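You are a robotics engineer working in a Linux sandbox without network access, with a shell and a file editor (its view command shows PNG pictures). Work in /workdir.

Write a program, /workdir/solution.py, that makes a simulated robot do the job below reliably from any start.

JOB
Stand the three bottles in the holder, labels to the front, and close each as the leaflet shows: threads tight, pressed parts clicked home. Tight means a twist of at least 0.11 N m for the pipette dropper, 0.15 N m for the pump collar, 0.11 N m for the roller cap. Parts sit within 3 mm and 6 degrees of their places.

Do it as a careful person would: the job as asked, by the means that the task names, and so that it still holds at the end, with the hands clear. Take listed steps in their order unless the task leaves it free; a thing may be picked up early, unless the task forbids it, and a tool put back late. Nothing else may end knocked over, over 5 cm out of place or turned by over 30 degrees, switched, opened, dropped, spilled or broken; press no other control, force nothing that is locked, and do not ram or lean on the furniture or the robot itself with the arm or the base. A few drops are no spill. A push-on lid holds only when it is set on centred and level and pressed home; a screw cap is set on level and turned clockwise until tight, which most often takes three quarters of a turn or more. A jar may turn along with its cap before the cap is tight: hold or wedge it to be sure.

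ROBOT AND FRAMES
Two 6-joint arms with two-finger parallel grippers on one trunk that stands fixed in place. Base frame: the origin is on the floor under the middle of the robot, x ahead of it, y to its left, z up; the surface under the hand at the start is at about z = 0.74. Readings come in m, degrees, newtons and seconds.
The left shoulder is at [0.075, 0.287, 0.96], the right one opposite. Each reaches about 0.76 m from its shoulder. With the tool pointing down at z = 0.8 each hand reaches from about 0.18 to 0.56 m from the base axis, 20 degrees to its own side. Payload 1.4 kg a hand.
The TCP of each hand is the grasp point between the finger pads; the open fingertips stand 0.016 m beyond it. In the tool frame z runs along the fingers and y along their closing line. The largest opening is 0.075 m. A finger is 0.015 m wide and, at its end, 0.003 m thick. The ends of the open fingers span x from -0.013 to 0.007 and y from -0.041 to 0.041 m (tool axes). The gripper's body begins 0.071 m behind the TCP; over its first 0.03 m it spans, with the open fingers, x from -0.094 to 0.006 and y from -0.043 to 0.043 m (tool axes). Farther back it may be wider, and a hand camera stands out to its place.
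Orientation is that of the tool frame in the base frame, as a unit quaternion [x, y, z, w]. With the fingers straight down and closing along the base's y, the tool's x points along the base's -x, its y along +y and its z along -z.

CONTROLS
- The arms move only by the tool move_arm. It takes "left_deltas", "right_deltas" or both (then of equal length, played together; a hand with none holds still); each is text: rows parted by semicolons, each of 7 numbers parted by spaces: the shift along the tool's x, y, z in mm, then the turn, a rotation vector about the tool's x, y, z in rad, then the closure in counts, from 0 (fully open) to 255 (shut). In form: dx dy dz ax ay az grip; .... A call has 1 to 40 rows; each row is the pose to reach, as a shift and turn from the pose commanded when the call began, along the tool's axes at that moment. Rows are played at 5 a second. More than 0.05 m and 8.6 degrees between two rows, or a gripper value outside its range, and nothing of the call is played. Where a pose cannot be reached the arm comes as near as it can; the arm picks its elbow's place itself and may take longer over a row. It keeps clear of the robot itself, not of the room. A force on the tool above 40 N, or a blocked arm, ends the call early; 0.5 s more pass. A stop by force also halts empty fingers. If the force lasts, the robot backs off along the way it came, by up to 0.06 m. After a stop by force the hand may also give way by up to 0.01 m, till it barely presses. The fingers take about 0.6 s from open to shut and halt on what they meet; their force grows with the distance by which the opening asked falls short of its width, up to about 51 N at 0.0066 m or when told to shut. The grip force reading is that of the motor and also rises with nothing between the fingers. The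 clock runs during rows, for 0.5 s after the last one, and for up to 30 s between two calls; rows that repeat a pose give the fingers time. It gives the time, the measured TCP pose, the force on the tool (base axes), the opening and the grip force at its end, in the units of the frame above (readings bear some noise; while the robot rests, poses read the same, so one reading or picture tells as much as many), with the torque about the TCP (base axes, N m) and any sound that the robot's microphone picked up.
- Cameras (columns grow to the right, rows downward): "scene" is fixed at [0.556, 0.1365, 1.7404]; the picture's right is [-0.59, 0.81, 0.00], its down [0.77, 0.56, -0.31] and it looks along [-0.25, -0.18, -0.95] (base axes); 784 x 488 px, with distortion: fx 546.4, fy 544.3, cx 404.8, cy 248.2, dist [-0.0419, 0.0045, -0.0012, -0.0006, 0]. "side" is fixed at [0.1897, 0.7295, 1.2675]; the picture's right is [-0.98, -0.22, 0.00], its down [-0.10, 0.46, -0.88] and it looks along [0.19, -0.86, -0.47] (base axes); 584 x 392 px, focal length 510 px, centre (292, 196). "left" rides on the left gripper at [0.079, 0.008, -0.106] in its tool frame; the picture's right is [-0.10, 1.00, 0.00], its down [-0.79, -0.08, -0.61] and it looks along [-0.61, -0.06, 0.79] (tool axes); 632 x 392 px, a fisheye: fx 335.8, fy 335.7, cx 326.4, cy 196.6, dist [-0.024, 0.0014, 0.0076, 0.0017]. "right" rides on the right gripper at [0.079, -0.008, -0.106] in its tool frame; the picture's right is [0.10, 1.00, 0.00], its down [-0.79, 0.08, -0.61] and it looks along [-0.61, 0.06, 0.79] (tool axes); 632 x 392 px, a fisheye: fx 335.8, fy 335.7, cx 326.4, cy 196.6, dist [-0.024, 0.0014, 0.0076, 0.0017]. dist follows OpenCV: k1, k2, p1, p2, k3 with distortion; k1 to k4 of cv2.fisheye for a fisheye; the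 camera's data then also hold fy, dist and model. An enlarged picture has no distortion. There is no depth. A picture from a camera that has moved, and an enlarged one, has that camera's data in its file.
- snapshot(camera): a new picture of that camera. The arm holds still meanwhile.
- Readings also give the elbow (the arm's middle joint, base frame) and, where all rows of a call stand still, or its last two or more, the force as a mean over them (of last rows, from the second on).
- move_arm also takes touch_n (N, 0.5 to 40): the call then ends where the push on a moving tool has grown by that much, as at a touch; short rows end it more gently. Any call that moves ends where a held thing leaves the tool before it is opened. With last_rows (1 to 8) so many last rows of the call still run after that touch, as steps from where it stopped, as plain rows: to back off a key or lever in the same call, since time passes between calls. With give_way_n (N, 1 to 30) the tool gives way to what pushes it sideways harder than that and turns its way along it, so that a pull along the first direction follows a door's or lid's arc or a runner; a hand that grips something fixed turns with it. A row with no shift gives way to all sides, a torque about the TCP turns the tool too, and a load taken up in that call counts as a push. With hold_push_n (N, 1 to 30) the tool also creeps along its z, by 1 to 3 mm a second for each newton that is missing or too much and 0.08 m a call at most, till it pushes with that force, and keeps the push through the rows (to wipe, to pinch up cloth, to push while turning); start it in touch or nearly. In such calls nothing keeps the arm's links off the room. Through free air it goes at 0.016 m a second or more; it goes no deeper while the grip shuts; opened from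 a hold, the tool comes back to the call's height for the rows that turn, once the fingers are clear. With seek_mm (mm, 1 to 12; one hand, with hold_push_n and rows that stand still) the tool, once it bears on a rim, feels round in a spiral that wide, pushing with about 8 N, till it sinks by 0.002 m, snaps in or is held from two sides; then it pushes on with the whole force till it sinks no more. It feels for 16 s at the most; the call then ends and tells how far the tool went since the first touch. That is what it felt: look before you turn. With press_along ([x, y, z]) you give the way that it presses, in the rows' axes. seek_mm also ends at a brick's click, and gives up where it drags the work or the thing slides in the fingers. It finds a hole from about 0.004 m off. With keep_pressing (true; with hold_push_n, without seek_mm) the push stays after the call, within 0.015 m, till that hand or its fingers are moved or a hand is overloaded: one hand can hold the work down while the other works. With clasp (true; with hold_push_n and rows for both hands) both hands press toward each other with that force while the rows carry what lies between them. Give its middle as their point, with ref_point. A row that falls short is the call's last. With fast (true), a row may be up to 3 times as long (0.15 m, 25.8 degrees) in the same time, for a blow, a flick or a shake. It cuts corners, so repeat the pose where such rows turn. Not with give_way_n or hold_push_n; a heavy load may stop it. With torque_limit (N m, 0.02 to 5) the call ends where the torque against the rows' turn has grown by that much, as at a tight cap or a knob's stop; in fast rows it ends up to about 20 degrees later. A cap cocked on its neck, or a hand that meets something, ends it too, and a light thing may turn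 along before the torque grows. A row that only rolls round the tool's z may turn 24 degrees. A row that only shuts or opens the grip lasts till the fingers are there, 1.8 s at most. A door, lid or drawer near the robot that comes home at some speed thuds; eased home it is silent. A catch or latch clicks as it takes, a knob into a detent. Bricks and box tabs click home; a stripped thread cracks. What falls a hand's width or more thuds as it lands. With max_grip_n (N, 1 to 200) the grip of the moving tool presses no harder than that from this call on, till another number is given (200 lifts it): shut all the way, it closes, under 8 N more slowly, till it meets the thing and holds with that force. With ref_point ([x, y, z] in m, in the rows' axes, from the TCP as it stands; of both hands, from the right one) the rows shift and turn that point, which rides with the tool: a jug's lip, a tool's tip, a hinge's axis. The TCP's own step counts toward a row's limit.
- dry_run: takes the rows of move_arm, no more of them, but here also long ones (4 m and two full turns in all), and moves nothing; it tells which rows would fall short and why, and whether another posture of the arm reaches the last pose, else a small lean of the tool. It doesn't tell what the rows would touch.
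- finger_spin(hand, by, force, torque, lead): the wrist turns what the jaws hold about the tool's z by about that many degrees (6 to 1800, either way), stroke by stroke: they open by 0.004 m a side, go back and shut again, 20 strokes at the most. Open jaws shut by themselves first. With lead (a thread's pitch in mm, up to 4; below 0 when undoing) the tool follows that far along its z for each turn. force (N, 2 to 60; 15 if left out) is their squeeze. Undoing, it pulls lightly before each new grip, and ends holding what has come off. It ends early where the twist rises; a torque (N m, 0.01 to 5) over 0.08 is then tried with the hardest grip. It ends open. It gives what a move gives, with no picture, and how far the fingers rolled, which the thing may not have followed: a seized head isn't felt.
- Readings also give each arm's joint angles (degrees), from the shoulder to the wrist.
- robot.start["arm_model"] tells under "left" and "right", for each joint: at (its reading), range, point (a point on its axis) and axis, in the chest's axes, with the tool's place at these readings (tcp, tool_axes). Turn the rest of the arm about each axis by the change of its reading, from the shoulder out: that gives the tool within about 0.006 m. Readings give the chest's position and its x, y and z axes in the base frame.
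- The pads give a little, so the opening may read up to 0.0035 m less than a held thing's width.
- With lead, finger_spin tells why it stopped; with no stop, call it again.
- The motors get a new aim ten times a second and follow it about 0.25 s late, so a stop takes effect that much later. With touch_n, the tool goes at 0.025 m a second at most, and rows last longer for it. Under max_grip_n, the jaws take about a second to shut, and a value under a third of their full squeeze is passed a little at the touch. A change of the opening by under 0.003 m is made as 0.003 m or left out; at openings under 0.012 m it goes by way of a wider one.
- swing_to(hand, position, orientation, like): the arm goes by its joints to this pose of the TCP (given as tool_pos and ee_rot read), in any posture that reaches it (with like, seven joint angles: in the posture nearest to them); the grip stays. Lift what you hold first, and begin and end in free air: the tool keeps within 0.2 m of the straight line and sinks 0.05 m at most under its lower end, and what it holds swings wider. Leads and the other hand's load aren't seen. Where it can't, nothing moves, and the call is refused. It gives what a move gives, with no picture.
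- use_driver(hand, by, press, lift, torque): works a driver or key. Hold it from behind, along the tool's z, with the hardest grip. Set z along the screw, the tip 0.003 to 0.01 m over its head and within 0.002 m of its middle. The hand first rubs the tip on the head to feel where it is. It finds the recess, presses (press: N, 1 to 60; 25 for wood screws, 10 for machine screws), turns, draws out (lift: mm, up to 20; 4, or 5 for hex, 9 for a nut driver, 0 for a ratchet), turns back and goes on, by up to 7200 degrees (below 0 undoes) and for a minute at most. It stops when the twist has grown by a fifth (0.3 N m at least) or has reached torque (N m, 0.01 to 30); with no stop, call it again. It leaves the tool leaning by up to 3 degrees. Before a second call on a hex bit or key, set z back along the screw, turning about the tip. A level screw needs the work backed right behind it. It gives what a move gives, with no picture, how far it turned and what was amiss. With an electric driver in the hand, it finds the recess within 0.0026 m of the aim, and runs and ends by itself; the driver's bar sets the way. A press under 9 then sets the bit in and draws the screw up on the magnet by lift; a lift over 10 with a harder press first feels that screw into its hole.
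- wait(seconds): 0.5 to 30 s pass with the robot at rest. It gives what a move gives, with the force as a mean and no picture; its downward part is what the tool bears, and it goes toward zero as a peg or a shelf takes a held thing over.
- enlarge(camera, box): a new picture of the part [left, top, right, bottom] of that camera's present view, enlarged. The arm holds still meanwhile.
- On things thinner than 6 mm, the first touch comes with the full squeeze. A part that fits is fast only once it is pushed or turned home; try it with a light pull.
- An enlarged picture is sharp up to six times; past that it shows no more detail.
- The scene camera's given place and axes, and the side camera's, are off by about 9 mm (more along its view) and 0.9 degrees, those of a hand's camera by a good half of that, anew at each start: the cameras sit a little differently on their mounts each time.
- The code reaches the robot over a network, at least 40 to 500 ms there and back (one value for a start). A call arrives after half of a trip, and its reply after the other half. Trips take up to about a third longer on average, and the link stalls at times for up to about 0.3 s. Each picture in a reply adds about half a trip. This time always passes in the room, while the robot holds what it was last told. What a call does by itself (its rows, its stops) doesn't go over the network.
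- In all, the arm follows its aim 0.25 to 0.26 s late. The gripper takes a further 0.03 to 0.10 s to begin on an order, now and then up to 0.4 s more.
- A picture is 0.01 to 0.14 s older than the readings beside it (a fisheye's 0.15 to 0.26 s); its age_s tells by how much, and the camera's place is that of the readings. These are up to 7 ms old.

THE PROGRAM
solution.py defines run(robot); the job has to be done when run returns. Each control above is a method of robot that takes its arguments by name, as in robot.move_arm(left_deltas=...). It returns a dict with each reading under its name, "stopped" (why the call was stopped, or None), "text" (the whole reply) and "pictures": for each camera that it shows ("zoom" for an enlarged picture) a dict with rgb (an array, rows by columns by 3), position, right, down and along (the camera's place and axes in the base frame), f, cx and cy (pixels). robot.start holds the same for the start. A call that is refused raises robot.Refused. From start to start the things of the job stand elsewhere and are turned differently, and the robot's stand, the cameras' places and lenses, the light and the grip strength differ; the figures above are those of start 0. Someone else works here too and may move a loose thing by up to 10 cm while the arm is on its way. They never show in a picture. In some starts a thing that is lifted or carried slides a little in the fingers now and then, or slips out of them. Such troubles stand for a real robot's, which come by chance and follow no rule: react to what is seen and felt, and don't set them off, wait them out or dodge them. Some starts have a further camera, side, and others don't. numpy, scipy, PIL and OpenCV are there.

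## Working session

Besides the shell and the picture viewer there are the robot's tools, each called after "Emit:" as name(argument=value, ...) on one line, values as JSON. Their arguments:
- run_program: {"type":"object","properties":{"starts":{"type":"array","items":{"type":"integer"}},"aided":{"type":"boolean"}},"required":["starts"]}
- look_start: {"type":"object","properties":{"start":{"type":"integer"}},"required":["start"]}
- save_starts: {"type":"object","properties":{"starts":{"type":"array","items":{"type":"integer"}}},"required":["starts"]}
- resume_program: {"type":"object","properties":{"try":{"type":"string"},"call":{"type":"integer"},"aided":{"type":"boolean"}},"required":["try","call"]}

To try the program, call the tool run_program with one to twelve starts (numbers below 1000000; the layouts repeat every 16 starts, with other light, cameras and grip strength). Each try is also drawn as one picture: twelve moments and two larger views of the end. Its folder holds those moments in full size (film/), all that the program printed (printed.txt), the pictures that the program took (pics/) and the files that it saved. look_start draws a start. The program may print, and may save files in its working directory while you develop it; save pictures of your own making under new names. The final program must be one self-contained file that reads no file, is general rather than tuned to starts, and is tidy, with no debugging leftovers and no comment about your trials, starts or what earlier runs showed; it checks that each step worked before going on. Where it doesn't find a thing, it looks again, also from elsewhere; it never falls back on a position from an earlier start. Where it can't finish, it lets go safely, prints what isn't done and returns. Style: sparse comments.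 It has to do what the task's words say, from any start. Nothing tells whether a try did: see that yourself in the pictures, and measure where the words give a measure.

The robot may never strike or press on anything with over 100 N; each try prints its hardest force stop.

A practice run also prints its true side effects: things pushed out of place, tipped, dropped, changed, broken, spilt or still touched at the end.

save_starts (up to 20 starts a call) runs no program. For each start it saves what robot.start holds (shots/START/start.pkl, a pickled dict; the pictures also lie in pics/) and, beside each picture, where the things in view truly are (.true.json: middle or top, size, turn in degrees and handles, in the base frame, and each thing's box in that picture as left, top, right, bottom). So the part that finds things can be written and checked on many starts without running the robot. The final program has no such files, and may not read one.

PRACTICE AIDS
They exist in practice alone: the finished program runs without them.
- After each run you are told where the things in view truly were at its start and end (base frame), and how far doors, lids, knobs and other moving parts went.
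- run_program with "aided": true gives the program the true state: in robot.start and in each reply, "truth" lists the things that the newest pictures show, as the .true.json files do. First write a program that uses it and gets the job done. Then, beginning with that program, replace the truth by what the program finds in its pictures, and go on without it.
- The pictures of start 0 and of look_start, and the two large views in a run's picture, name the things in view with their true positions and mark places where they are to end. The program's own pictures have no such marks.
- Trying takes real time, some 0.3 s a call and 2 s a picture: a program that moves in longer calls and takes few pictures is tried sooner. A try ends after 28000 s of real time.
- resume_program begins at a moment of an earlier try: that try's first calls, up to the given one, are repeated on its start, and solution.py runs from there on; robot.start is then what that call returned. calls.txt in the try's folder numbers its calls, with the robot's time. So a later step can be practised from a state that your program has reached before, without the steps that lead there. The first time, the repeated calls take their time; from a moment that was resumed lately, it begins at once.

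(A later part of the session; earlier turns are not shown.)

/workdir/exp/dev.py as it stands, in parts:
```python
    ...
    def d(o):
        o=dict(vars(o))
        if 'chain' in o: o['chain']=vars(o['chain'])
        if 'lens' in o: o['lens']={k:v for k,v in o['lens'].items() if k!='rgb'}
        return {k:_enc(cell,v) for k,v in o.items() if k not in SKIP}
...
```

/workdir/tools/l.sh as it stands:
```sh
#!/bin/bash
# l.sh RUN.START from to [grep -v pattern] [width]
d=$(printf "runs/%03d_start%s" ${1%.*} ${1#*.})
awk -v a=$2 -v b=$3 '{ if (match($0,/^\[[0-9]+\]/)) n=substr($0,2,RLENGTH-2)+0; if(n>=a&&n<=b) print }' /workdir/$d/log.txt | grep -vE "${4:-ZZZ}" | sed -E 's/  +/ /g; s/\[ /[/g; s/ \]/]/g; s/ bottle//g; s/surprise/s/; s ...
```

Emit:
run_program(starts=[112,113,114,115,116,127,124,125,126,120,123,143], aided=true)

```text
start 112: the program ran to its end; ended at 918 s after 472 calls; force stops 0; side effects: none; picture: runs/041_start112/film.png
truly, at the start (base frame, m): capping holder middle [0.39, -0.1, 0.758], turned -134.0 degrees; dropper show bottle middle [0.471, 0.17, 0.781], turned -86.0 degrees; spray show bottle middle [0.395, 0.249, 0.781], turned -86.0 degrees; roller show bottle middle [0.47, 0.254, 0.781], turned -86.0 degrees; spray pump middle [0.442, -0.356, 0.789], turned -90.0 degrees; neck wiper middle [0.375, -0.271, 0.75], turned -91.0 degrees; pipette dropper middle [0.362, -0.264, 0.756], turned -162.0 degrees; pump collar middle [0.375, -0.37, 0.751], turned -90.0 degrees; spray button middle [0.302, -0.32, 0.751], turned -90.0 degrees; spray cover middle [0.328, 0.244, 0.767], turned -86.0 degrees; roller ball middle [0.375, -0.32, 0.755], turned -90.0 degrees; roller cap middle [0.356, 0.162, 0.759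], turned -86.0 degrees; show bottle tray middle [0.403, 0.207, 0.745], turned -86.0 degrees; closure tray middle [0.37, -0.32, 0.774], turned -90.0 degrees; show bottle leaflet middle [0.673, -0.16, 0.873], turned -98.0 degrees; face cloth middle [0.546, 0.416, 0.758], its own corners [[0.644, 0.504, 0.756], [0.455, 0.505, 0.747], [0.446, 0.353, 0.747], [0.644, 0.326, 0.751]], 39% lying open
truly, at the end (base frame, m): capping holder middle [0.39, -0.1, 0.758], turned -134.0 degrees; dropper show bottle middle [0.437, -0.056, 0.791], turned -136.0 degrees; spray show bottle middle [0.392, -0.103, 0.791], turned -134.0 degrees; roller show bottle middle [0.349, -0.149, 0.791], turned -136.0 degrees; spray pump middle [0.393, -0.102, 0.809], turned -52.0 degrees; neck wiper middle [0.437, -0.056, 0.827], turned -47.0 degrees; pipette dropper middle [0.437, -0.056, 0.815], turned 103.0 degrees; pump collar middle [0.392, -0.103, 0.827], turned -41.0 degrees; spray button middle [0.393, -0.102, 0.85], turned -3.0 degrees; spray cover middle [0.392, -0.103, 0.84], turned -92.0 degrees; roller ball middle [0.349, -0.149, 0.831], turned -57.0 degrees; roller cap middle [0.349, -0.149, 0.832], turned -121.0 degrees
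not home [] t=918

start 113: the program ran to its end; ended at 1081 s after 554 calls; force stops 0; side effects: none; picture: runs/041_start113/film.png
truly, at the start (base frame, m): capping holder middle [0.476, -0.091, 0.758], turned 113.0 degrees; dropper show bottle middle [0.489, 0.099, 0.781], turned -116.0 degrees; spray show bottle middle [0.463, 0.206, 0.781], turned -116.0 degrees; roller show bottle middle [0.53, 0.173, 0.781], turned -116.0 degrees; spray pump middle [0.492, -0.356, 0.789], turned -90.0 degrees; neck wiper middle [0.425, -0.27, 0.75], turned -90.0 degrees; pipette dropper middle [0.39, -0.47, 0.752], turned 108.0 degrees; pump collar middle [0.425, -0.37, 0.751], turned -90.0 degrees; spray button middle [0.352, -0.32, 0.751], turned -90.0 degrees; spray cover middle [0.403, 0.235, 0.767], turned -116.0 degrees; roller ball middle [0.425, -0.32, 0.755], turned -90.0 degrees; roller cap middle [0.386, 0.15, 0.759], turned -116.0 degrees; closure tray middle [0.42, -0.32, 0.774], turned -90.0 degrees; face cloth middle [0.596, 0.416, 0.758], its own corners [[0.694, 0.504, 0.756], [0.505, 0.505, 0.747], [0.496, 0.353, 0.747], [0.694, 0.326, 0.751]], 39% lying open; face cloth tray middle [0.595, 0.415, 0.76], turned -90.0 degrees; show bottle tray middle [0.449, 0.166, 0.745], turned -116.0 degrees
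truly, at the end (base frame, m): capping holder middle [0.476, -0.091, 0.758], turned 113.0 degrees; dropper show bottle middle [0.497, -0.151, 0.791], turned 110.0 degrees; spray show bottle middle [0.472, -0.092, 0.791], turned 113.0 degrees; roller show bottle middle [0.448, -0.033, 0.791], turned 110.0 degrees; spray pump middle [0.473, -0.092, 0.809], turned -39.0 degrees; neck wiper middle [0.497, -0.151, 0.827], turned -80.0 degrees; pipette dropper middle [0.497, -0.151, 0.815], turned 20.0 degrees; pump collar middle [0.472, -0.092, 0.827], turned -76.0 degrees; spray button middle [0.473, -0.092, 0.85], turned -57.0 degrees; spray cover middle [0.472, -0.092, 0.84], turned -145.0 degrees; roller ball middle [0.448, -0.033, 0.831], turned 139.0 degrees; roller cap middle [0.448, -0.033, 0.832], turned -136.0 degrees
[409] the ball isn't where it should be
not home [] t=1081

start 114: the program ran to its end; ended at 856 s after 463 calls; force stops 0; side effects: none; picture: runs/041_start114/film.png
truly, at the start (base frame, m): capping holder middle [0.391, -0.19, 0.758], turned -172.0 degrees; dropper show bottle middle [0.533, 0.057, 0.781], turned -86.0 degrees; spray show bottle middle [0.457, 0.136, 0.781], turned -86.0 degrees; roller show bottle middle [0.532, 0.141, 0.781], turned -86.0 degrees; spray pump middle [0.483, -0.41, 0.789], turned -92.0 degrees; neck wiper middle [0.419, -0.322, 0.75], turned -92.0 degrees; pipette dropper middle [0.32, -0.43, 0.757], turned 35.0 degrees; pump collar middle [0.416, -0.422, 0.751], turned -92.0 degrees; spray button middle [0.344, -0.37, 0.751], turned -92.0 degrees; spray cover middle [0.391, 0.131, 0.767], turned -86.0 degrees; roller ball middle [0.417, -0.372, 0.755], turned -92.0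 degrees; roller cap middle [0.418, 0.049, 0.759], turned -86.0 degrees; closure tray middle [0.412, -0.372, 0.774], turned -92.0 degrees; face cloth middle [0.596, 0.366, 0.758], its own corners [[0.694, 0.454, 0.756], [0.505, 0.455, 0.747], [0.496, 0.303, 0.747], [0.694, 0.276, 0.751]], 39% lying open; face cloth tray middle [0.595, 0.365, 0.76], turned -90.0 degrees; show bottle tray middle [0.465, 0.094, 0.745], turned -86.0 degrees
truly, at the end (base frame, m): capping holder middle [0.391, -0.19, 0.758], turned -172.0 degrees; dropper show bottle middle [0.455, -0.186, 0.791], turned -175.0 degrees; spray show bottle middle [0.391, -0.194, 0.791], turned -172.0 degrees; roller show bottle middle [0.328, -0.203, 0.791], turned -174.0 degrees; spray pump middle [0.391, -0.195, 0.809], turned -72.0 degrees; neck wiper middle [0.455, -0.186, 0.827], turned -75.0 degrees; pipette dropper middle [0.455, -0.186, 0.815], turned 103.0 degrees; pump collar middle [0.391, -0.194, 0.827], turned -82.0 degrees; spray button middle [0.391, -0.195, 0.85], turned -54.0 degrees; spray cover middle [0.391, -0.194, 0.84], turned -119.0 degrees; roller ball middle [0.328, -0.203, 0.831], turned -56.0 degrees; roller cap middle [0.328, -0.203, 0.832], turned -111.0 degrees
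not home [] t=856

start 115: the program ran to its end; ended at 1003 s after 498 calls; force stops 0; side effects: none; picture: runs/041_start115/film.png
truly, at the start (base frame, m): capping holder middle [0.493, -0.075, 0.758], turned -154.0 degrees; dropper show bottle middle [0.609, 0.079, 0.781], turned -88.0 degrees; spray show bottle middle [0.536, 0.16, 0.781], turned -88.0 degrees; roller show bottle middle [0.611, 0.163, 0.781], turned -88.0 degrees; spray pump middle [0.605, -0.407, 0.789], turned -88.0 degrees; neck wiper middle [0.535, -0.323, 0.75], turned -88.0 degrees; pipette dropper middle [0.605, -0.28, 0.754], turned 151.0 degrees; pump collar middle [0.538, -0.423, 0.751], turned -88.0 degrees; spray button middle [0.464, -0.375, 0.751], turned -88.0 degrees; spray cover middle [0.469, 0.158, 0.767], turned -88.0 degrees; roller ball middle [0.537, -0.373, 0.755], turned -88.0 degrees; roller cap middle [0.494, 0.075, 0.759], turned -88.0 degrees; show bottle tray middle [0.543, 0.119, 0.745], turned -88.0 degrees; closure tray middle [0.532, -0.373, 0.774], turned -88.0 degrees
truly, at the end (base frame, m): capping holder middle [0.493, -0.075, 0.758], turned -154.0 degrees; dropper show bottle middle [0.553, -0.05, 0.791], turned -156.0 degrees; spray show bottle middle [0.495, -0.078, 0.791], turned -154.0 degrees; roller show bottle middle [0.438, -0.107, 0.791], turned -156.0 degrees; spray pump middle [0.495, -0.078, 0.809], turned -89.0 degrees; neck wiper middle [0.553, -0.05, 0.827], turned -66.0 degrees; pipette dropper middle [0.553, -0.05, 0.815], turned -88.0 degrees; pump collar middle [0.495, -0.078, 0.827], turned -61.0 degrees; spray button middle [0.495, -0.078, 0.85], turned -52.0 degrees; spray cover middle [0.495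, -0.078, 0.84], turned -115.0 degrees; roller ball middle [0.438, -0.107, 0.831], turned -46.0 degrees; roller cap middle [0.438, -0.107, 0.832], turned -106.0 degrees
not home [] t=1003

start 116: the program ran to its end; ended at 1453 s after 630 calls; force stops 0; side effects: none; picture: runs/041_start116/film.png
truly, at the start (base frame, m): capping holder middle [0.544, -0.163, 0.758], turned -22.0 degrees; dropper show bottle middle [0.587, 0.021, 0.781], turned -126.0 degrees; spray show bottle middle [0.579, 0.13, 0.781], turned -126.0 degrees; roller show bottle middle [0.64, 0.086, 0.781], turned -126.0 degrees; spray pump middle [0.602, -0.401, 0.789], turned -85.0 degrees; neck wiper middle [0.528, -0.322, 0.75], turned -85.0 degrees; pipette dropper middle [0.487, -0.451, 0.757], turned 82.0 degrees; pump collar middle [0.537, -0.421, 0.751], turned -85.0 degrees; spray button middle [0.46, -0.378, 0.751], turned -85.0 degrees; spray cover middle [0.525, 0.169, 0.767], turned -126.0 degrees; roller ball middle [0.532, -0.371, 0.755], turned -85.0 degrees; roller cap middle [0.494, 0.088, 0.759], turned -126.0 degrees; closure tray middle [0.527, -0.372, 0.774], turned -85.0 degrees
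truly, at the end (base frame, m): capping holder middle [0.544, -0.163, 0.758], turned -22.0 degrees; dropper show bottle middle [0.486, -0.135, 0.791], turned -25.0 degrees; spray show bottle middle [0.545, -0.159, 0.791], turned -22.0 degrees; roller show bottle middle [0.605, -0.183, 0.791], turned -25.0 degrees; spray pump middle [0.545, -0.16, 0.809], turned -69.0 degrees; neck wiper middle [0.486, -0.135, 0.827], turned -61.0 degrees; pipette dropper middle [0.486, -0.135, 0.815], turned 0.0 degrees; pump collar middle [0.545, -0.159, 0.827], turned -117.0 degrees; spray button middle [0.545, -0.16, 0.85], turned -58.0 degrees; spray cover middle [0.545, -0.159, 0.84], turned -133.0 degrees; roller ball middle [0.605, -0.183, 0.831], turned -81.0 degrees; roller cap middle [0.605, -0.183, 0.832], turned -161.0 degrees
[451] the cover isn't where it should be
not home [] t=1453

start 127: the program ran to its end; ended at 1311 s after 643 calls; force stops 0; side effects: none; picture: runs/041_start127/film.png
truly, at the start (base frame, m): capping holder middle [0.513, 0.033, 0.758], turned -66.0 degrees; dropper show bottle middle [0.577, 0.238, 0.781], turned -96.0 degrees; spray show bottle middle [0.515, 0.328, 0.781], turned -96.0 degrees; roller show bottle middle [0.59, 0.321, 0.781], turned -96.0 degrees; spray pump middle [0.538, -0.257, 0.789], turned -90.0 degrees; neck wiper middle [0.476, -0.166, 0.751], turned -71.0 degrees; pipette dropper middle [0.481, -0.142, 0.761], turned 31.0 degrees; pump collar middle [0.471, -0.271, 0.751], turned -90.0 degrees; spray button middle [0.398, -0.22, 0.751], turned -90.0 degrees; spray cover middle [0.448, 0.335, 0.767], turned -96.0 degrees; roller ball middle [0.471, -0.221, 0.755], turned -90.0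 degrees; roller cap middle [0.462, 0.249, 0.759], turned -96.0 degrees; closure tray middle [0.466, -0.221, 0.774], turned -90.0 degrees; show bottle tray middle [0.516, 0.286, 0.745], turned -96.0 degrees
truly, at the end (base frame, m): capping holder middle [0.513, 0.033, 0.758], turned -66.0 degrees; dropper show bottle middle [0.491, 0.093, 0.791], turned -69.0 degrees; spray show bottle middle [0.516, 0.034, 0.791], turned -66.0 degrees; roller show bottle middle [0.542, -0.024, 0.791], turned -69.0 degrees; spray pump middle [0.515, 0.035, 0.809], turned -64.0 degrees; neck wiper middle [0.491, 0.093, 0.827], turned -148.0 degrees; pipette dropper middle [0.491, 0.093, 0.815], turned 3.0 degrees; pump collar middle [0.516, 0.034, 0.827], turned -64.0 degrees; spray button middle [0.515, 0.035, 0.85], turned -75.0 degrees; spray cover middle [0.516, 0.034, 0.84], turned -135.0 degrees; roller ball middle [0.542, -0.024, 0.831], turned -60.0 degrees; roller cap middle [0.542, -0.024, 0.832], turned -126.0 degrees
[158] the dropper isn't where it should be
[203] the wiper isn't where it should be
not home [] t=1311

start 124: the program ran to its end; ended at 1227 s after 555 calls; force stops 0; side effects: none; picture: runs/041_start124/film.png
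truly, at the start (base frame, m): capping holder middle [0.499, 0.06, 0.758], turned -11.0 degrees; dropper show bottle middle [0.604, 0.236, 0.781], turned -88.0 degrees; spray show bottle middle [0.53, 0.317, 0.781], turned -88.0 degrees; roller show bottle middle [0.605, 0.32, 0.781], turned -88.0 degrees; spray pump middle [0.582, -0.255, 0.789], turned -100.0 degrees; neck wiper middle [0.531, -0.158, 0.75], turned -100.0 degrees; pipette dropper middle [0.524, -0.269, 0.761], turned 15.0 degrees; pump collar middle [0.513, -0.257, 0.751], turned -100.0 degrees; spray button middle [0.45, -0.195, 0.751], turned -100.0 degrees; spray cover middle [0.463, 0.314, 0.767], turned -88.0 degrees; roller ball middle [0.522, -0.208, 0.755], turned -100.0 degrees; roller cap middle [0.489, 0.231, 0.759], turned -88.0 degrees; show bottle tray middle [0.537, 0.275, 0.745], turned -88.0 degrees; closure tray middle [0.517, -0.207, 0.774], turned -100.0 degrees
truly, at the end (base frame, m): capping holder middle [0.499, 0.06, 0.758], turned -11.0 degrees; dropper show bottle middle [0.437, 0.076, 0.791], turned -14.0 degrees; spray show bottle middle [0.499, 0.063, 0.791], turned -11.0 degrees; roller show bottle middle [0.562, 0.051, 0.791], turned -13.0 degrees; spray pump middle [0.499, 0.063, 0.809], turned -41.0 degrees; neck wiper middle [0.437, 0.076, 0.827], turned -55.0 degrees; pipette dropper middle [0.437, 0.076, 0.815], turned -162.0 degrees; pump collar middle [0.499, 0.063, 0.827], turned -60.0 degrees; spray button middle [0.499, 0.063, 0.85], turned -73.0 degrees; spray cover middle [0.499, 0.063, 0.84], turned -112.0 degrees; roller ball middle [0.562, 0.051, 0.831], turned -97.0 degrees; roller cap middle [0.562, 0.051, 0.832], turned -102.0 degrees
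not home [] t=1227

start 125: the program ran to its end; ended at 938 s after 484 calls; force stops 0; side effects: none; picture: runs/041_start125/film.png
truly, at the start (base frame, m): capping holder middle [0.417, -0.061, 0.758], turned -34.0 degrees; dropper show bottle middle [0.506, 0.154, 0.781], turned -90.0 degrees; spray show bottle middle [0.437, 0.238, 0.781], turned -90.0 degrees; roller show bottle middle [0.512, 0.238, 0.781], turned -90.0 degrees; spray pump middle [0.494, -0.302, 0.789], turned -86.0 degrees; neck wiper middle [0.421, -0.221, 0.75], turned -86.0 degrees; pipette dropper middle [0.345, -0.335, 0.756], turned -32.0 degrees; pump collar middle [0.428, -0.321, 0.751], turned -86.0 degrees; spray button middle [0.352, -0.276, 0.751], turned -86.0 degrees; spray cover middle [0.37, 0.239, 0.767], turned -90.0 degrees; roller ball middle [0.424, -0.271, 0.755], turned -86.0 degrees; roller cap middle [0.391, 0.154, 0.759], turned -90.0 degrees; closure tray middle [0.419, -0.272, 0.774], turned -86.0 degrees; show bottle tray middle [0.441, 0.196, 0.745], turned -90.0 degrees
truly, at the end (base frame, m): capping holder middle [0.417, -0.061, 0.758], turned -34.0 degrees; dropper show bottle middle [0.366, -0.022, 0.791], turned -36.0 degrees; spray show bottle middle [0.419, -0.058, 0.791], turned -34.0 degrees; roller show bottle middle [0.473, -0.094, 0.791], turned -36.0 degrees; spray pump middle [0.42, -0.058, 0.809], turned -43.0 degrees; neck wiper middle [0.366, -0.022, 0.827], turned -84.0 degrees; pipette dropper middle [0.366, -0.022, 0.815], turned 30.0 degrees; pump collar middle [0.419, -0.058, 0.827], turned -48.0 degrees; spray button middle [0.42, -0.058, 0.85], turned -59.0 degrees; spray cover middle [0.419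, -0.058, 0.84], turned -126.0 degrees; roller ball middle [0.473, -0.094, 0.831], turned -72.0 degrees; roller cap middle [0.473, -0.094, 0.832], turned -135.0 degrees
not home [] t=938

start 126: the program ran to its end; ended at 1125 s after 570 calls; force stops 0; side effects: none; picture: runs/041_start126/film.png
truly, at the start (base frame, m): capping holder middle [0.522, -0.071, 0.758], turned 150.0 degrees; dropper show bottle middle [0.582, 0.172, 0.781], turned -78.0 degrees; spray show bottle middle [0.496, 0.239, 0.781], turned -78.0 degrees; roller show bottle middle [0.569, 0.255, 0.781], turned -78.0 degrees; spray pump middle [0.542, -0.306, 0.789], turned -90.0 degrees; neck wiper middle [0.475, -0.22, 0.75], turned -90.0 degrees; pipette dropper middle [0.484, -0.446, 0.753], turned 116.0 degrees; pump collar middle [0.475, -0.32, 0.751], turned -90.0 degrees; spray button middle [0.402, -0.27, 0.751], turned -90.0 degrees; spray cover middle [0.43, 0.224, 0.767], turned -78.0 degrees; roller ball middle [0.475, -0.27, 0.755], turned -90.0 degrees; roller cap middle [0.47, 0.147, 0.759], turned -78.0 degrees; closure tray middle [0.47, -0.27, 0.774], turned -90.0 degrees; show bottle tray middle [0.509, 0.199, 0.745], turned -78.0 degrees; face cloth middle [0.646, 0.466, 0.758], its own corners [[0.744, 0.554, 0.756], [0.555, 0.555, 0.747], [0.546, 0.403, 0.747], [0.744, 0.376, 0.751]], 39% lying open; face cloth tray middle [0.645, 0.465, 0.76], turned -90.0 degrees
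truly, at the end (base frame, m): capping holder middle [0.522, -0.071, 0.758], turned 150.0 degrees; dropper show bottle middle [0.576, -0.106, 0.791], turned 148.0 degrees; spray show bottle middle [0.52, -0.074, 0.791], turned 150.0 degrees; roller show bottle middle [0.465, -0.043, 0.791], turned 148.0 degrees; spray pump middle [0.519, -0.074, 0.809], turned -71.0 degrees; neck wiper middle [0.576, -0.106, 0.827], turned -77.0 degrees; pipette dropper middle [0.576, -0.106, 0.815], turned -157.0 degrees; pump collar middle [0.52, -0.074, 0.827], turned -47.0 degrees; spray button middle [0.519, -0.074, 0.85], turned -71.0 degrees; spray cover middle [0.52, -0.074, 0.84], turned -101.0 degrees; roller ball middle [0.465, -0.043, 0.831], turned -63.0 degrees; roller cap middle [0.465, -0.043, 0.832], turned -99.0 degrees
not home [] t=1125

start 120: the program ran to its end; ended at 860 s after 475 calls; force stops 0; side effects: none; picture: runs/041_start120/film.png
truly, at the start (base frame, m): capping holder middle [0.392, 0.003, 0.758], turned -97.0 degrees; dropper show bottle middle [0.485, 0.188, 0.781], turned -105.0 degrees; spray show bottle middle [0.438, 0.287, 0.781], turned -105.0 degrees; roller show bottle middle [0.511, 0.268, 0.781], turned -105.0 degrees; spray pump middle [0.481, -0.295, 0.789], turned -91.0 degrees; neck wiper middle [0.415, -0.208, 0.75], turned -91.0 degrees; pipette dropper middle [0.483, -0.184, 0.764], turned 162.0 degrees; pump collar middle [0.414, -0.308, 0.751], turned -91.0 degrees; spray button middle [0.342, -0.257, 0.751], turned -91.0 degrees; spray cover middle [0.373, 0.304, 0.767], turned -105.0 degrees; roller ball middle [0.415, -0.258, 0.755], turned -91.0 degrees; roller cap middle [0.373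, 0.217, 0.759], turned -105.0 degrees; closure tray middle [0.41, -0.258, 0.774], turned -91.0 degrees; show bottle tray middle [0.432, 0.245, 0.745], turned -105.0 degrees; face cloth middle [0.596, 0.466, 0.758], its own corners [[0.694, 0.554, 0.756], [0.505, 0.555, 0.747], [0.496, 0.403, 0.747], [0.694, 0.376, 0.751]], 39% lying open; face cloth tray middle [0.595, 0.465, 0.76], turned -90.0 degrees
truly, at the end (base frame, m): capping holder middle [0.392, 0.003, 0.758], turned -97.0 degrees; dropper show bottle middle [0.403, 0.066, 0.791], turned -99.0 degrees; spray show bottle middle [0.395, 0.003, 0.791], turned -97.0 degrees; roller show bottle middle [0.388, -0.061, 0.791], turned -99.0 degrees; spray pump middle [0.395, 0.003, 0.809], turned -54.0 degrees; neck wiper middle [0.403, 0.066, 0.827], turned -60.0 degrees; pipette dropper middle [0.403, 0.066, 0.815], turned -165.0 degrees; pump collar middle [0.395, 0.003, 0.827], turned -16.0 degrees; spray button middle [0.395, 0.003, 0.85], turned -58.0 degrees; spray cover middle [0.395, 0.003, 0.84], turned -144.0 degrees; roller ball middle [0.388, -0.061, 0.831], turned -50.0 degrees; roller cap middle [0.388, -0.061, 0.832], turned -133.0 degrees
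not home [] t=860

start 123: the program ran to its end; ended at 1230 s after 657 calls; force stops 0; side effects: none; picture: runs/041_start123/film.png
truly, at the start (base frame, m): capping holder middle [0.586, -0.122, 0.758], turned -85.0 degrees; dropper show bottle middle [0.584, 0.105, 0.781], turned -88.0 degrees; spray show bottle middle [0.511, 0.187, 0.781], turned -88.0 degrees; roller show bottle middle [0.586, 0.189, 0.781], turned -88.0 degrees; spray pump middle [0.603, -0.382, 0.789], turned -81.0 degrees; neck wiper middle [0.523, -0.307, 0.75], turned -81.0 degrees; pipette dropper middle [0.461, -0.321, 0.757], turned 155.0 degrees; pump collar middle [0.539, -0.406, 0.751], turned -81.0 degrees; spray button middle [0.459, -0.368, 0.751], turned -81.0 degrees; spray cover middle [0.444, 0.184, 0.767], turned -88.0 degrees; roller ball middle [0.531, -0.357, 0.755], turned -81.0 degrees; roller cap middle [0.469, 0.101, 0.759], turned -88.0 degrees; show bottle tray middle [0.518, 0.145, 0.745], turned -88.0 degrees; closure tray middle [0.526, -0.357, 0.774], turned -81.0 degrees
truly, at the end (base frame, m): capping holder middle [0.586, -0.122, 0.758], turned -85.0 degrees; dropper show bottle middle [0.584, -0.058, 0.791], turned -87.0 degrees; spray show bottle middle [0.589, -0.122, 0.791], turned -85.0 degrees; roller show bottle middle [0.595, -0.186, 0.791], turned -87.0 degrees; spray pump middle [0.589, -0.122, 0.809], turned -62.0 degrees; neck wiper middle [0.584, -0.058, 0.827], turned -58.0 degrees; pipette dropper middle [0.584, -0.058, 0.815], turned 70.0 degrees; pump collar middle [0.589, -0.122, 0.827], turned -75.0 degrees; spray button middle [0.589, -0.122, 0.85], turned -53.0 degrees; spray cover middle [0.589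, -0.122, 0.84], turned -113.0 degrees; roller ball middle [0.595, -0.186, 0.831], turned -75.0 degrees; roller cap middle [0.595, -0.186, 0.832], turned -123.0 degrees
not home [] t=1230

start 143: the program ran to its end; ended at 1625 s after 795 calls; force stops 0; side effects: none; picture: runs/041_start143/film.png
truly, at the start (base frame, m): capping holder middle [0.513, 0.033, 0.758], turned -66.0 degrees; dropper show bottle middle [0.577, 0.238, 0.781], turned -96.0 degrees; spray show bottle middle [0.515, 0.328, 0.781], turned -96.0 degrees; roller show bottle middle [0.59, 0.321, 0.781], turned -96.0 degrees; spray pump middle [0.538, -0.257, 0.789], turned -90.0 degrees; neck wiper middle [0.476, -0.166, 0.751], turned -71.0 degrees; pipette dropper middle [0.481, -0.142, 0.761], turned 31.0 degrees; pump collar middle [0.471, -0.271, 0.751], turned -90.0 degrees; spray button middle [0.398, -0.22, 0.751], turned -90.0 degrees; spray cover middle [0.448, 0.335, 0.767], turned -96.0 degrees; roller ball middle [0.471, -0.221, 0.755], turned -90.0 degrees; roller cap middle [0.462, 0.249, 0.759], turned -96.0 degrees; closure tray middle [0.466, -0.221, 0.774], turned -90.0 degrees; show bottle tray middle [0.516, 0.286, 0.745], turned -96.0 degrees
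truly, at the end (base frame, m): capping holder middle [0.513, 0.033, 0.758], turned -66.0 degrees; dropper show bottle middle [0.491, 0.093, 0.791], turned -69.0 degrees; spray show bottle middle [0.516, 0.034, 0.791], turned -67.0 degrees; roller show bottle middle [0.542, -0.024, 0.791], turned -68.0 degrees; spray pump middle [0.515, 0.035, 0.809], turned -56.0 degrees; neck wiper middle [0.491, 0.093, 0.827], turned 160.0 degrees; pipette dropper middle [0.491, 0.093, 0.815], turned 142.0 degrees; pump collar middle [0.516, 0.034, 0.827], turned -81.0 degrees; spray button middle [0.515, 0.035, 0.85], turned -68.0 degrees; spray cover middle [0.516, 0.034, 0.84], turned -126.0 degrees; roller ball middle [0.542, -0.024, 0.831], turned -70.0 degrees; roller cap middle [0.542, -0.024, 0.832], turned -125.0 degrees
[155] the fingers missed the dropper
[204] the wiper isn't where it should be
[321] the wiper doesn't go in
not home [] t=1624
```

```bash
cd /workdir; ls v | head -80 | tr '\n' ' '; ls exp | tr '\n' ' '; ls runs | head -20 | tr '\n' ' '
```

```text
a.jpg a.png a1.jpg a2.jpg b.jpg c.jpg l.png sc0.jpg sc1.jpg sc2.jpg sc3.jpg t.png B1.pkl B13.pkl B6.pkl D6.pkl body.py cal6.pkl common.py dev.py dims6.py dims6b.py drop.py drop2.py e2.py e3.py e4.py e5.py e6.py fallchk.py fchk.py first.pkl firstlook.py held.py lostchk.py lostpics.py m1.py m2.py m3.py mount6.pkl off.py off6.py p1.py p2.py p3.py p3s.py planat.py planchk.py play.py pumpsup.py r1.py ratio.py s1.py s2.py slipchk.py src_ctx10 src_ctx11a src_ctx12a src_ctx13a src_ctx4 src_ctx5 src_ctx6 src_ctx8 src_ctx9 t1.py t2.py t3.pkl t3.py t4.py t5.py zchk.py 002_start3 003_start0 004_start1 005_start0 005_start13 006_start1 006_start13 006_start6 007_start17 007_start22 008_start22 009_start13 010_start13 011_start13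 012_start13 013_start13 014_start13 016_start15 017_start0 017_start20 
```

View /workdir/runs/041_start120/film.png

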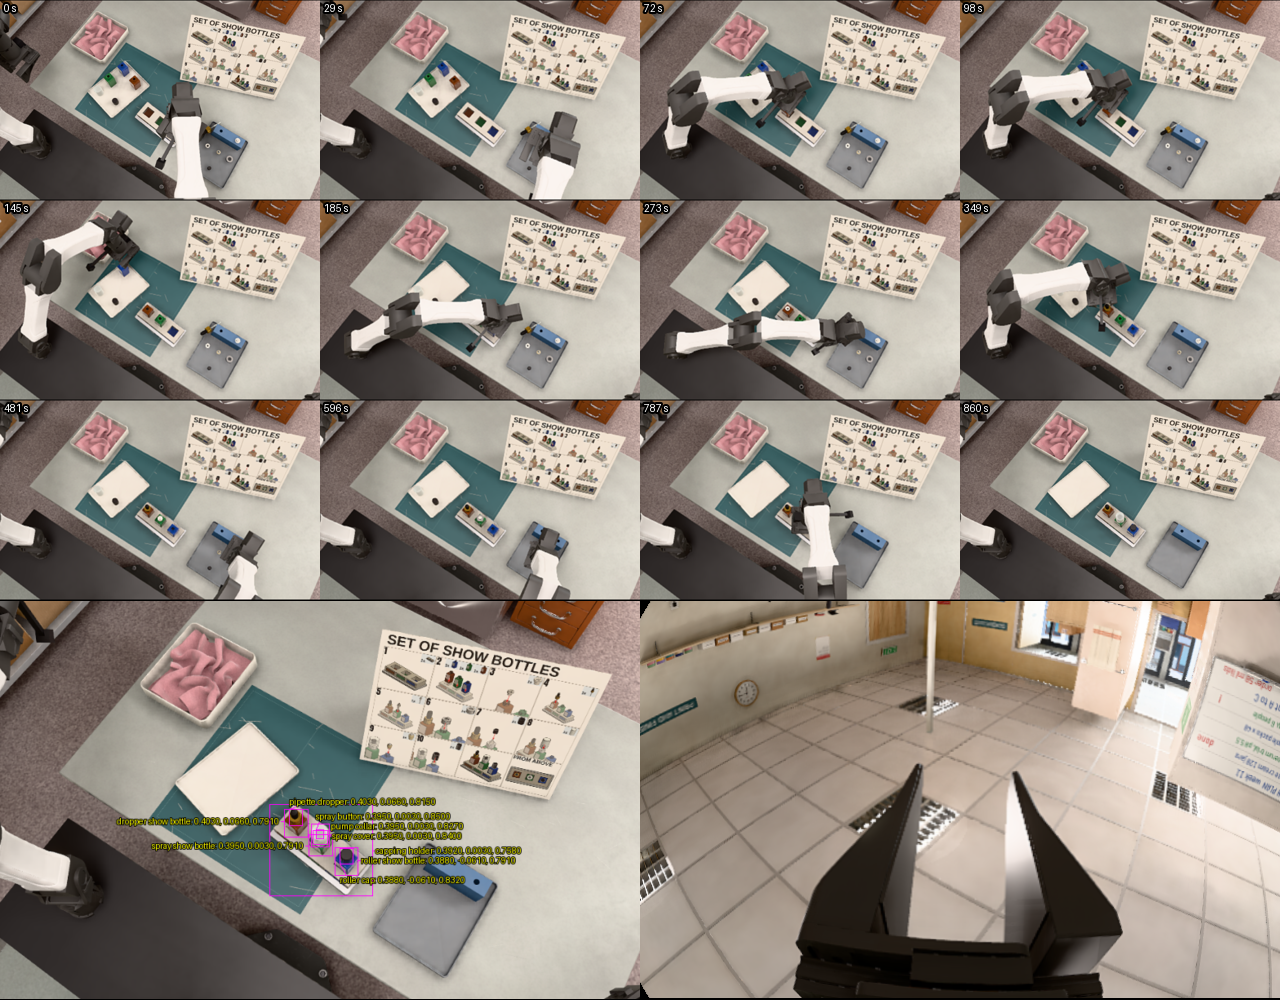

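```bash
cd /workdir; cp solution.py /tmp/sol_dev.py; cat > solution.py <<'E'
import cv2, numpy as np
def run(robot):
    for i, box in enumerate([[440, 20, 610, 130], [590, 50, 760, 160], [430, 110, 600, 220], [560, 140, 730, 250]]):
        p = robot.enlarge(camera="scene", box=box)["pictures"]["zoom"]
        cv2.imwrite("z%d.png" % i, np.asarray(p["rgb"])[:, :, ::-1])
E
```

```text
(no output)
```

Emit:
run_program(starts=[120], aided=true)

```text
start 120: the program ran to its end; ended at 1 s after 4 calls; force stops 0; side effects: none; picture: runs/042_start120/film.png
truly, at the start (base frame, m): capping holder middle [0.392, 0.003, 0.758], turned -97.0 degrees; dropper show bottle middle [0.485, 0.188, 0.781], turned -105.0 degrees; spray show bottle middle [0.438, 0.287, 0.781], turned -105.0 degrees; roller show bottle middle [0.511, 0.268, 0.781], turned -105.0 degrees; spray pump middle [0.481, -0.295, 0.789], turned -91.0 degrees; neck wiper middle [0.415, -0.208, 0.75], turned -91.0 degrees; pipette dropper middle [0.483, -0.184, 0.764], turned 162.0 degrees; pump collar middle [0.414, -0.308, 0.751], turned -91.0 degrees; spray button middle [0.342, -0.257, 0.751], turned -91.0 degrees; spray cover middle [0.373, 0.304, 0.767], turned -105.0 degrees; roller ball middle [0.415, -0.258, 0.755], turned -91.0 degrees; roller cap middle [0.373, 0.217, 0.759], turned -105.0 degrees; closure tray middle [0.41, -0.258, 0.774], turned -91.0 degrees; show bottle tray middle [0.432, 0.245, 0.745], turned -105.0 degrees; face cloth middle [0.596, 0.466, 0.758], its own corners [[0.694, 0.554, 0.756], [0.505, 0.555, 0.747], [0.496, 0.403, 0.747], [0.694, 0.376, 0.751]], 39% lying open; face cloth tray middle [0.595, 0.465, 0.76], turned -90.0 degrees
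truly, at the end (base frame, m): capping holder middle [0.392, 0.003, 0.758], turned -97.0 degrees; dropper show bottle middle [0.485, 0.188, 0.781], turned -105.0 degrees; spray show bottle middle [0.438, 0.287, 0.781], turned -105.0 degrees; roller show bottle middle [0.511, 0.268, 0.781], turned -105.0 degrees; spray pump middle [0.481, -0.295, 0.789], turned -91.0 degrees; neck wiper middle [0.415, -0.208, 0.75], turned -91.0 degrees; pipette dropper middle [0.483, -0.184, 0.764], turned 162.0 degrees; pump collar middle [0.414, -0.308, 0.751], turned -91.0 degrees; spray button middle [0.342, -0.257, 0.751], turned -91.0 degrees; spray cover middle [0.373, 0.304, 0.767], turned -105.0 degrees; roller ball middle [0.415, -0.258, 0.755], turned -91.0 degrees; roller cap middle [0.373, 0.217, 0.759], turned -105.0 degrees; closure tray middle [0.41, -0.258, 0.774], turned -91.0 degrees; show bottle tray middle [0.432, 0.245, 0.745], turned -105.0 degrees; face cloth middle [0.596, 0.466, 0.758], its own corners [[0.694, 0.554, 0.756], [0.505, 0.555, 0.747], [0.496, 0.403, 0.747], [0.694, 0.376, 0.751]], 39% lying open; face cloth tray middle [0.595, 0.465, 0.76], turned -90.0 degrees
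```

```bash
cd /workdir; cp /tmp/sol_dev.py solution.py; python3 - <<'E'
import cv2,numpy as np
I=[cv2.imread('/workdir/runs/042_start120/z%d.png'%i) for i in range(4)];print([i.shape for i in I])
I=[cv2.resize(i,I[0].shape[1::-1]) for i in I]
cv2.imwrite('/workdir/v/a.jpg',np.vstack([np.hstack(I[:2]),np.hstack(I[2:])]))
E
```

```text
[(488, 784, 3), (488, 784, 3), (488, 784, 3), (488, 784, 3)]
```

View /workdir/v/a.jpg

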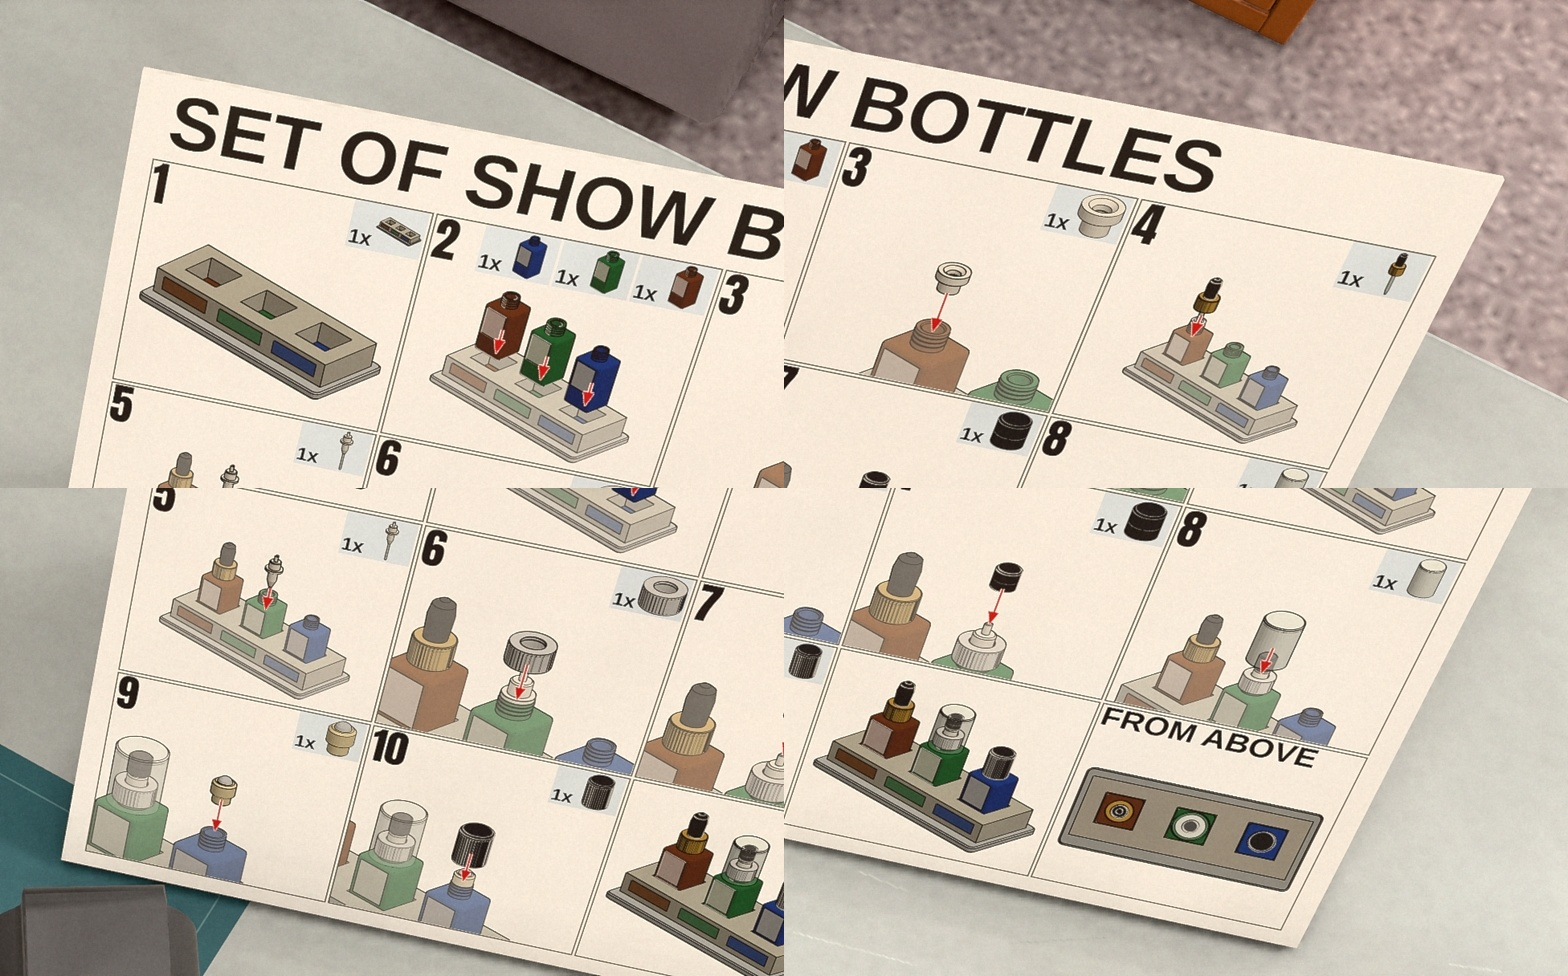

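```bash
cd /workdir; grep -c 'no arm can' runs/03[5-9]*/log.txt runs/04[01]*/log.txt | grep -v ':0'; X='pic |settle|NOT SEEN (holder|rack|grey|white)|fit (holder|rack|grey|white|cap|green|blue|brown|dropper|collar|button|wiper|ball|pump)|turn |rubbed|rivals|guesses'; bash tools/l.sh 41.116 425 500 "$X" 165 | head -60
```

```text
runs/035_start31/log.txt:2
runs/038_start40/log.txt:2
runs/038_start59/log.txt:6
runs/038_start60/log.txt:8
[425] left button [0.69 -0.23 89.97] [0.47 -0.14 49.9] <button [546 -159 843 857] y-60 t0>
[425] ===== cover t=988 real 1229
[425] PLAN direct cover 12.668 here 0.061 there 0.260
[425] PLAN cover 6.545 left h 26 lean 22 spin 340 bank 0 via (array([552.63, 50.4 , 744.]), 350)
[428] fit cover sup 0.64 weak 0.28 n 241 s 1.9 [-0.4 -1.87 -0.18 0.07 0.31 -0.21]
[428] hover [-2.41 -2.17 -0.58] opening 58.000 play 12.500
[428] close in [11.63 3.25 33.82] 35.755 seen
[431] fit cover SLIP sup 0.79 weak 0.57 n 399 s 1.4 [-1.03 0.02 4.22 0.12 1.02 0.01]
[431] close in [-0.89 0.21 -3.75] -3.813 seen
[432] close in [-3.97 -0.73 -2.08] -3.360 
[433] close in [-0.64 -0.51 -1.49] -1.617 
[434] fit cover sup 0.78 weak 0.53 n 392 s 0.5 [-0.37 -0.35 -0.18 -0.04 0.15 -0.]
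[434] close in [-0.4 -0.93 -1.4] -1.445 seen
[435] gripped 31.600 from 57.700 rows 6 force 31.600
[437] fit cover sup 0.74 weak 0.60 n 323 s 1.4 [-0.38 -0.17 0.71 -0.57 -0.33 -0.01]
[437] ===== held cover t=1024 real 1260
[439] fit cover sup 0.77 weak 0.60 n 321 s 0.3 [-0.13 0.04 0.09 0. 0. 0.]
[441] put down -0.361 [-6.1 3.1 1.5] <cover [544 62 745 792] y-135 t0>
[444] fit cover sup 0.81 weak 0.69 n 285 s 0.3 [0.19 -0.78 0.19 -0.05 0.15 -0.]
[444] left cover [549.08 50.2 743.76] [0.01 0.18 -10.01] <cover [544 62 744 791] y-135 t0>
[444] ===== cover t=1038 real 1277
[444] PLAN direct cover 1.861 here 0.329 there 0.174
[444] PLAN cover 1.861 right h 26 lean 34 spin 50 bank 0 via None
[447] NOT SEEN cover sup 0.15 weak 0.01 n 239 s 5.0 [14.63 -9.32 7.72 -0.78 -2.49 -1.04]
[447] TROUBLE the cover isn't where it should be
[451] ===== cover t=1059 real 1292
[453] LOOK left [549.15 50.19 740.] ['cover']
[455] fit cover sup 0.80 weak 0.68 n 279 s 0.9 [-1.53 0.33 -0.43 -0.18 -0.26 0.]
[455] FOUND cover [617.91 36.36 767.44] [-0. 0. 1.] <cover [611 51 744 791] y-119 t0>
[455] PLAN direct cover 5.975 here 1.354 there 0.191
[455] PLAN cover 5.975 right h 26 lean 40 spin 30 bank 0 via None
[458] STILL MOVING [-0.27 -0.7 -5.67]
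[460] fit cover sup 0.82 weak 0.67 n 241 s 3.1 [-0.14 -1.38 1.43 0.67 -0.1 -0.33]
[460] hover [-5.99 7.64 2.14] opening 58.000 play 12.500
[462] fit cover sup 0.81 weak 0.70 n 234 s 1.5 [1.15 -1.52 0.53 0.14 -0.12 -0.21]
[462] hover [1.28 -0.6 3.17] opening 58.000 play 12.500
[462] close in [26.52 1.29 30.3] 40.260 seen
[465] fit cover sup 0.61 weak 0.43 n 391 s 2.5 [0.11 1.1 2.38 0.17 0.03 0.03]
[465] close in [-12.61 1.18 -7.27] -13.502 seen
[468] fit cover sup 0.70 weak 0.49 n 391 s 1.9 [-0.9 -0.13 -1.81 -0.03 0.18 0.03]
[468] close in [12.42 -0.53 8.63] 14.704 seen
[471] fit cover sup 0.63 weak 0.43 n 389 s 2.3 [0.02 0.54 1.67 0.27 0.03 0.]
[471] close in [-6.07 0.46 -1.85] -5.278 seen
[472] close in [-10.19 0.91 -1.11] -7.257 
[475] fit cover sup 0.73 weak 0.53 n 381 s 1.7 [0.4 -1.46 -1.21 -0.16 0.03 -0.15]
[475] close in [19.86 -1.35 9.66] 20.483 seen
[478] fit cover sup 0.62 weak 0.40 n 386 s 1.5 [0.91 -0.33 1.06 0.12 -0.16 -0.11]
[478] close in [0.39 -1.4 0.73] 0.814 seen
[479] gripped 32.200 from 59.500 rows 7 force 26.400
[481] fit cover sup 0.76 weak 0.55 n 345 s 1.6 [-0.4 -0.15 0.83 0.63 -0.68 -0.01]
[481] ===== held cover t=1140 real 1363
[483] fit cover sup 0.70 weak 0.49 n 344 s 0.3 [-0.09 -0.01 0.06 0.01 0. 0.]
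[484] ===== over cover t=1145 real 1370
[487] fit cover sup 0.66 weak 0.51 n 256 s 0.3 [0.02 0. -0.04 -0.02 -0.02 0.]
[487] line up [0.33 -1.37] aim [0. 0.] gap 32.544 tilt [1.93 -3.27 0.09] <cover [552 -159 864 913] y-133 t2> <green [545 -159 754 828] y-24 t0>
[489] fit cover sup 0.65 weak 0.48 n 259 s 0.2 [-0.01 0.01 -0.02 0. -0.01 0.]
[489] line up [-0.67 -0.74] aim [0. 0.] gap 32.185 tilt [2.03 -3.11 0.32] <cover [551 -158 864 913] y-133 t2> <green [545 -159 754 828] y-24 t0>
[491] fit cover sup 0.64 weak 0.48 n 259 s 0.3 [-0.02 0.01 -0.01 0.02 0.02 -0.]
[491] line up [-0.18 -0.13] aim [0. 0.] gap 32.977 tilt [2.33 -3.31 0.41] <cover [551 -158 865 913] y-133 t2> <green [545 -159 754 828] y-24 t0>
[492] swung in [-0.86 -1.63 9.48] entry 17.500 [-4.3 -0.8 1.8] lag [0.09 1.31 -0.25 0.24 0. 0.]
```

```bash
cd /workdir; X='pic |settle|NOT SEEN (holder|rack|grey|white)|fit (holder|rack|grey|white|cap|green|blue|brown|collar|button|ball|pump)|turn |rubbed|rivals|guesses|line up|LOOK|swung|resting'; bash tools/l.sh 41.143 135 345 "$X|fit |close in|hover" 150 | head -70
```

```text
[136] left blue [64.63 0.01 12.99] [-0.4 0.65 0.32] <blue b [542 -25 754 828] y-66 t0>
[138] label blue {0: 0.118}
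[138] ===== wiper t=271 real 369
[138] PLAN direct wiper 54.548 here 26.315 there 1.919
[138] PLAN wiper 35.044 right h 12 lean 22 spin 0 bank 0 via (array([382.5 , -188.86, 744.07]), 60)
[138] PLAN direct dropper inf here 29.959 there 1.471
[138] PLAN dropper 42.018 right h 62 lean 46 spin 0 bank 0 via (array([394.85, -285.39, 744.18]), 10)
[150] gripped 29.100 from 50.000 rows 6 force 27.600
[151] gripped 29.100 from 29.100 rows 3 force 26.900
[151] TROUBLE the fingers missed the dropper
[155] ===== wiper t=317 real 422
[155] PLAN direct wiper 55.326 here 27.079 there 1.921
[155] PLAN wiper 35.502 right h 12 lean 15 spin 0 bank 0 via (array([382.76, -186.54, 744.12]), 60)
[155] PLAN direct dropper inf here 35.988 there 1.474
[155] PLAN dropper 47.370 right h 62 lean 40 spin 0 bank -16 via (array([395.27, -283.06, 744.22]), 10)
[173] gripped 23.600 from 50.000 rows 6 force 28.100
[175] ===== held dropper t=386 real 564
[179] put down -1.832 [-1.2 0. 3.1] <droppe [387 -260 740 778] y45 t95>
[182] left dropper [341.57 -236.76 757.29] [34.25 84.85 -36.71] <droppe [385 -260 742 772] y47 t90>
[182] ===== wiper t=398 real 580
[182] PLAN direct wiper 16.621 here 2.600 there 1.921
[182] PLAN wiper 11.417 right h 12 lean 15 spin 0 bank 0 via (array([414.72, -187.53, 744.08]), 70)
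[191] gripped 15.800 from 29.600 rows 4 force 26.300
[193] ===== held wiper t=424 real 607
[197] put down 0.685 [1.1 0.1 1.9] <wiper [423 -179 743 764] y26 t92>
[200] NOT SEEN wiper SLIP sup 0.40 weak 0.27 n 474 s 1.7 [1.2 0.89 -3.51 -1.64 -8.47 0.16]
[200] TROUBLE the wiper isn't where it should be
[204] ===== wiper t=443 real 625
[207] GLIMPSED wiper [413.48 -197.65 751.59] [-0.29 0.9 0.33] <wiper [424 -182 740 763] y-42 t70>
[210] FOUND wiper [414.92 -198.65 750.54] [-0.25 0.91 0.34] <wiper [424 -182 740 763] y-42 t70>
[210] PLAN direct wiper 4.180 here 0.987 there 1.919
[210] PLAN wiper 4.180 right h 12 lean 34 spin 180 bank 0 via None
[216] gripped 16.000 from 41.800 rows 6 force 28.500
[218] ===== held wiper t=471 real 659
[222] ===== over wiper t=481 real 673
[230] seen [0.08 0.14 7.85] <wiper [491 92 827 841] y180 t1> <brown [490 92 754 828] y-67 t0>
[246] seen [-0.03 -1.21 7.89] <wiper [490 92 828 841] y180 t2> <brown [490 92 754 828] y-67 t0>
[254] seen [-0.36 -0.4 7.7] <wiper [490 92 827 841] y180 t1> <brown [491 92 754 828] y-67 t0>
[264] seen [0.64 0.52 7.79] <wiper [491 92 827 841] y180 t0> <brown [491 92 754 828] y-67 t0>
[280] seen [-1.06 0.15 8.14] <wiper [491 93 828 841] y179 t1> <brown [491 92 754 828] y-67 t0>
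[292] seen [1.04 -0.12 7.73] <wiper [491 91 827 841] y179 t0> <brown [490 92 754 828] y-66 t0>
[302] seen [0.01 0.41 8.24] <wiper [491 92 827 841] y179 t0> <brown [490 92 754 828] y-66 t0>
[310] seen [-0.77 0.77 7.91] <wiper [491 93 828 841] y179 t0> <brown [490 92 754 828] y-66 t0>
[310] TROUBLE the wiper doesn't go in
[316] put down -1.255 [2.2 0.8 2.8] <wiper [439 -236 742 763] y102 t89>
[319] left wiper [435.77 -249.16 752.84] [120.11 13.13 -120.92] <wiper [439 -235 741 764] y105 t90>
[321] ===== wiper t=715 real 984
[321] PLAN direct wiper 3.680 here 0.427 there 1.744
[321] PLAN wiper 3.680 right h 12 lean 34 spin 180 bank 0 via None
[327] gripped 16.000 from 42.800 rows 7 force 26.500
[329] ===== held wiper t=728 real 999
[332] ===== over wiper t=735 real 1012
[344] seen [0.65 0.16 7.59] <wiper [491 92 827 841] y-177 t2> <brown [490 92 754 828] y-66 t0>
```

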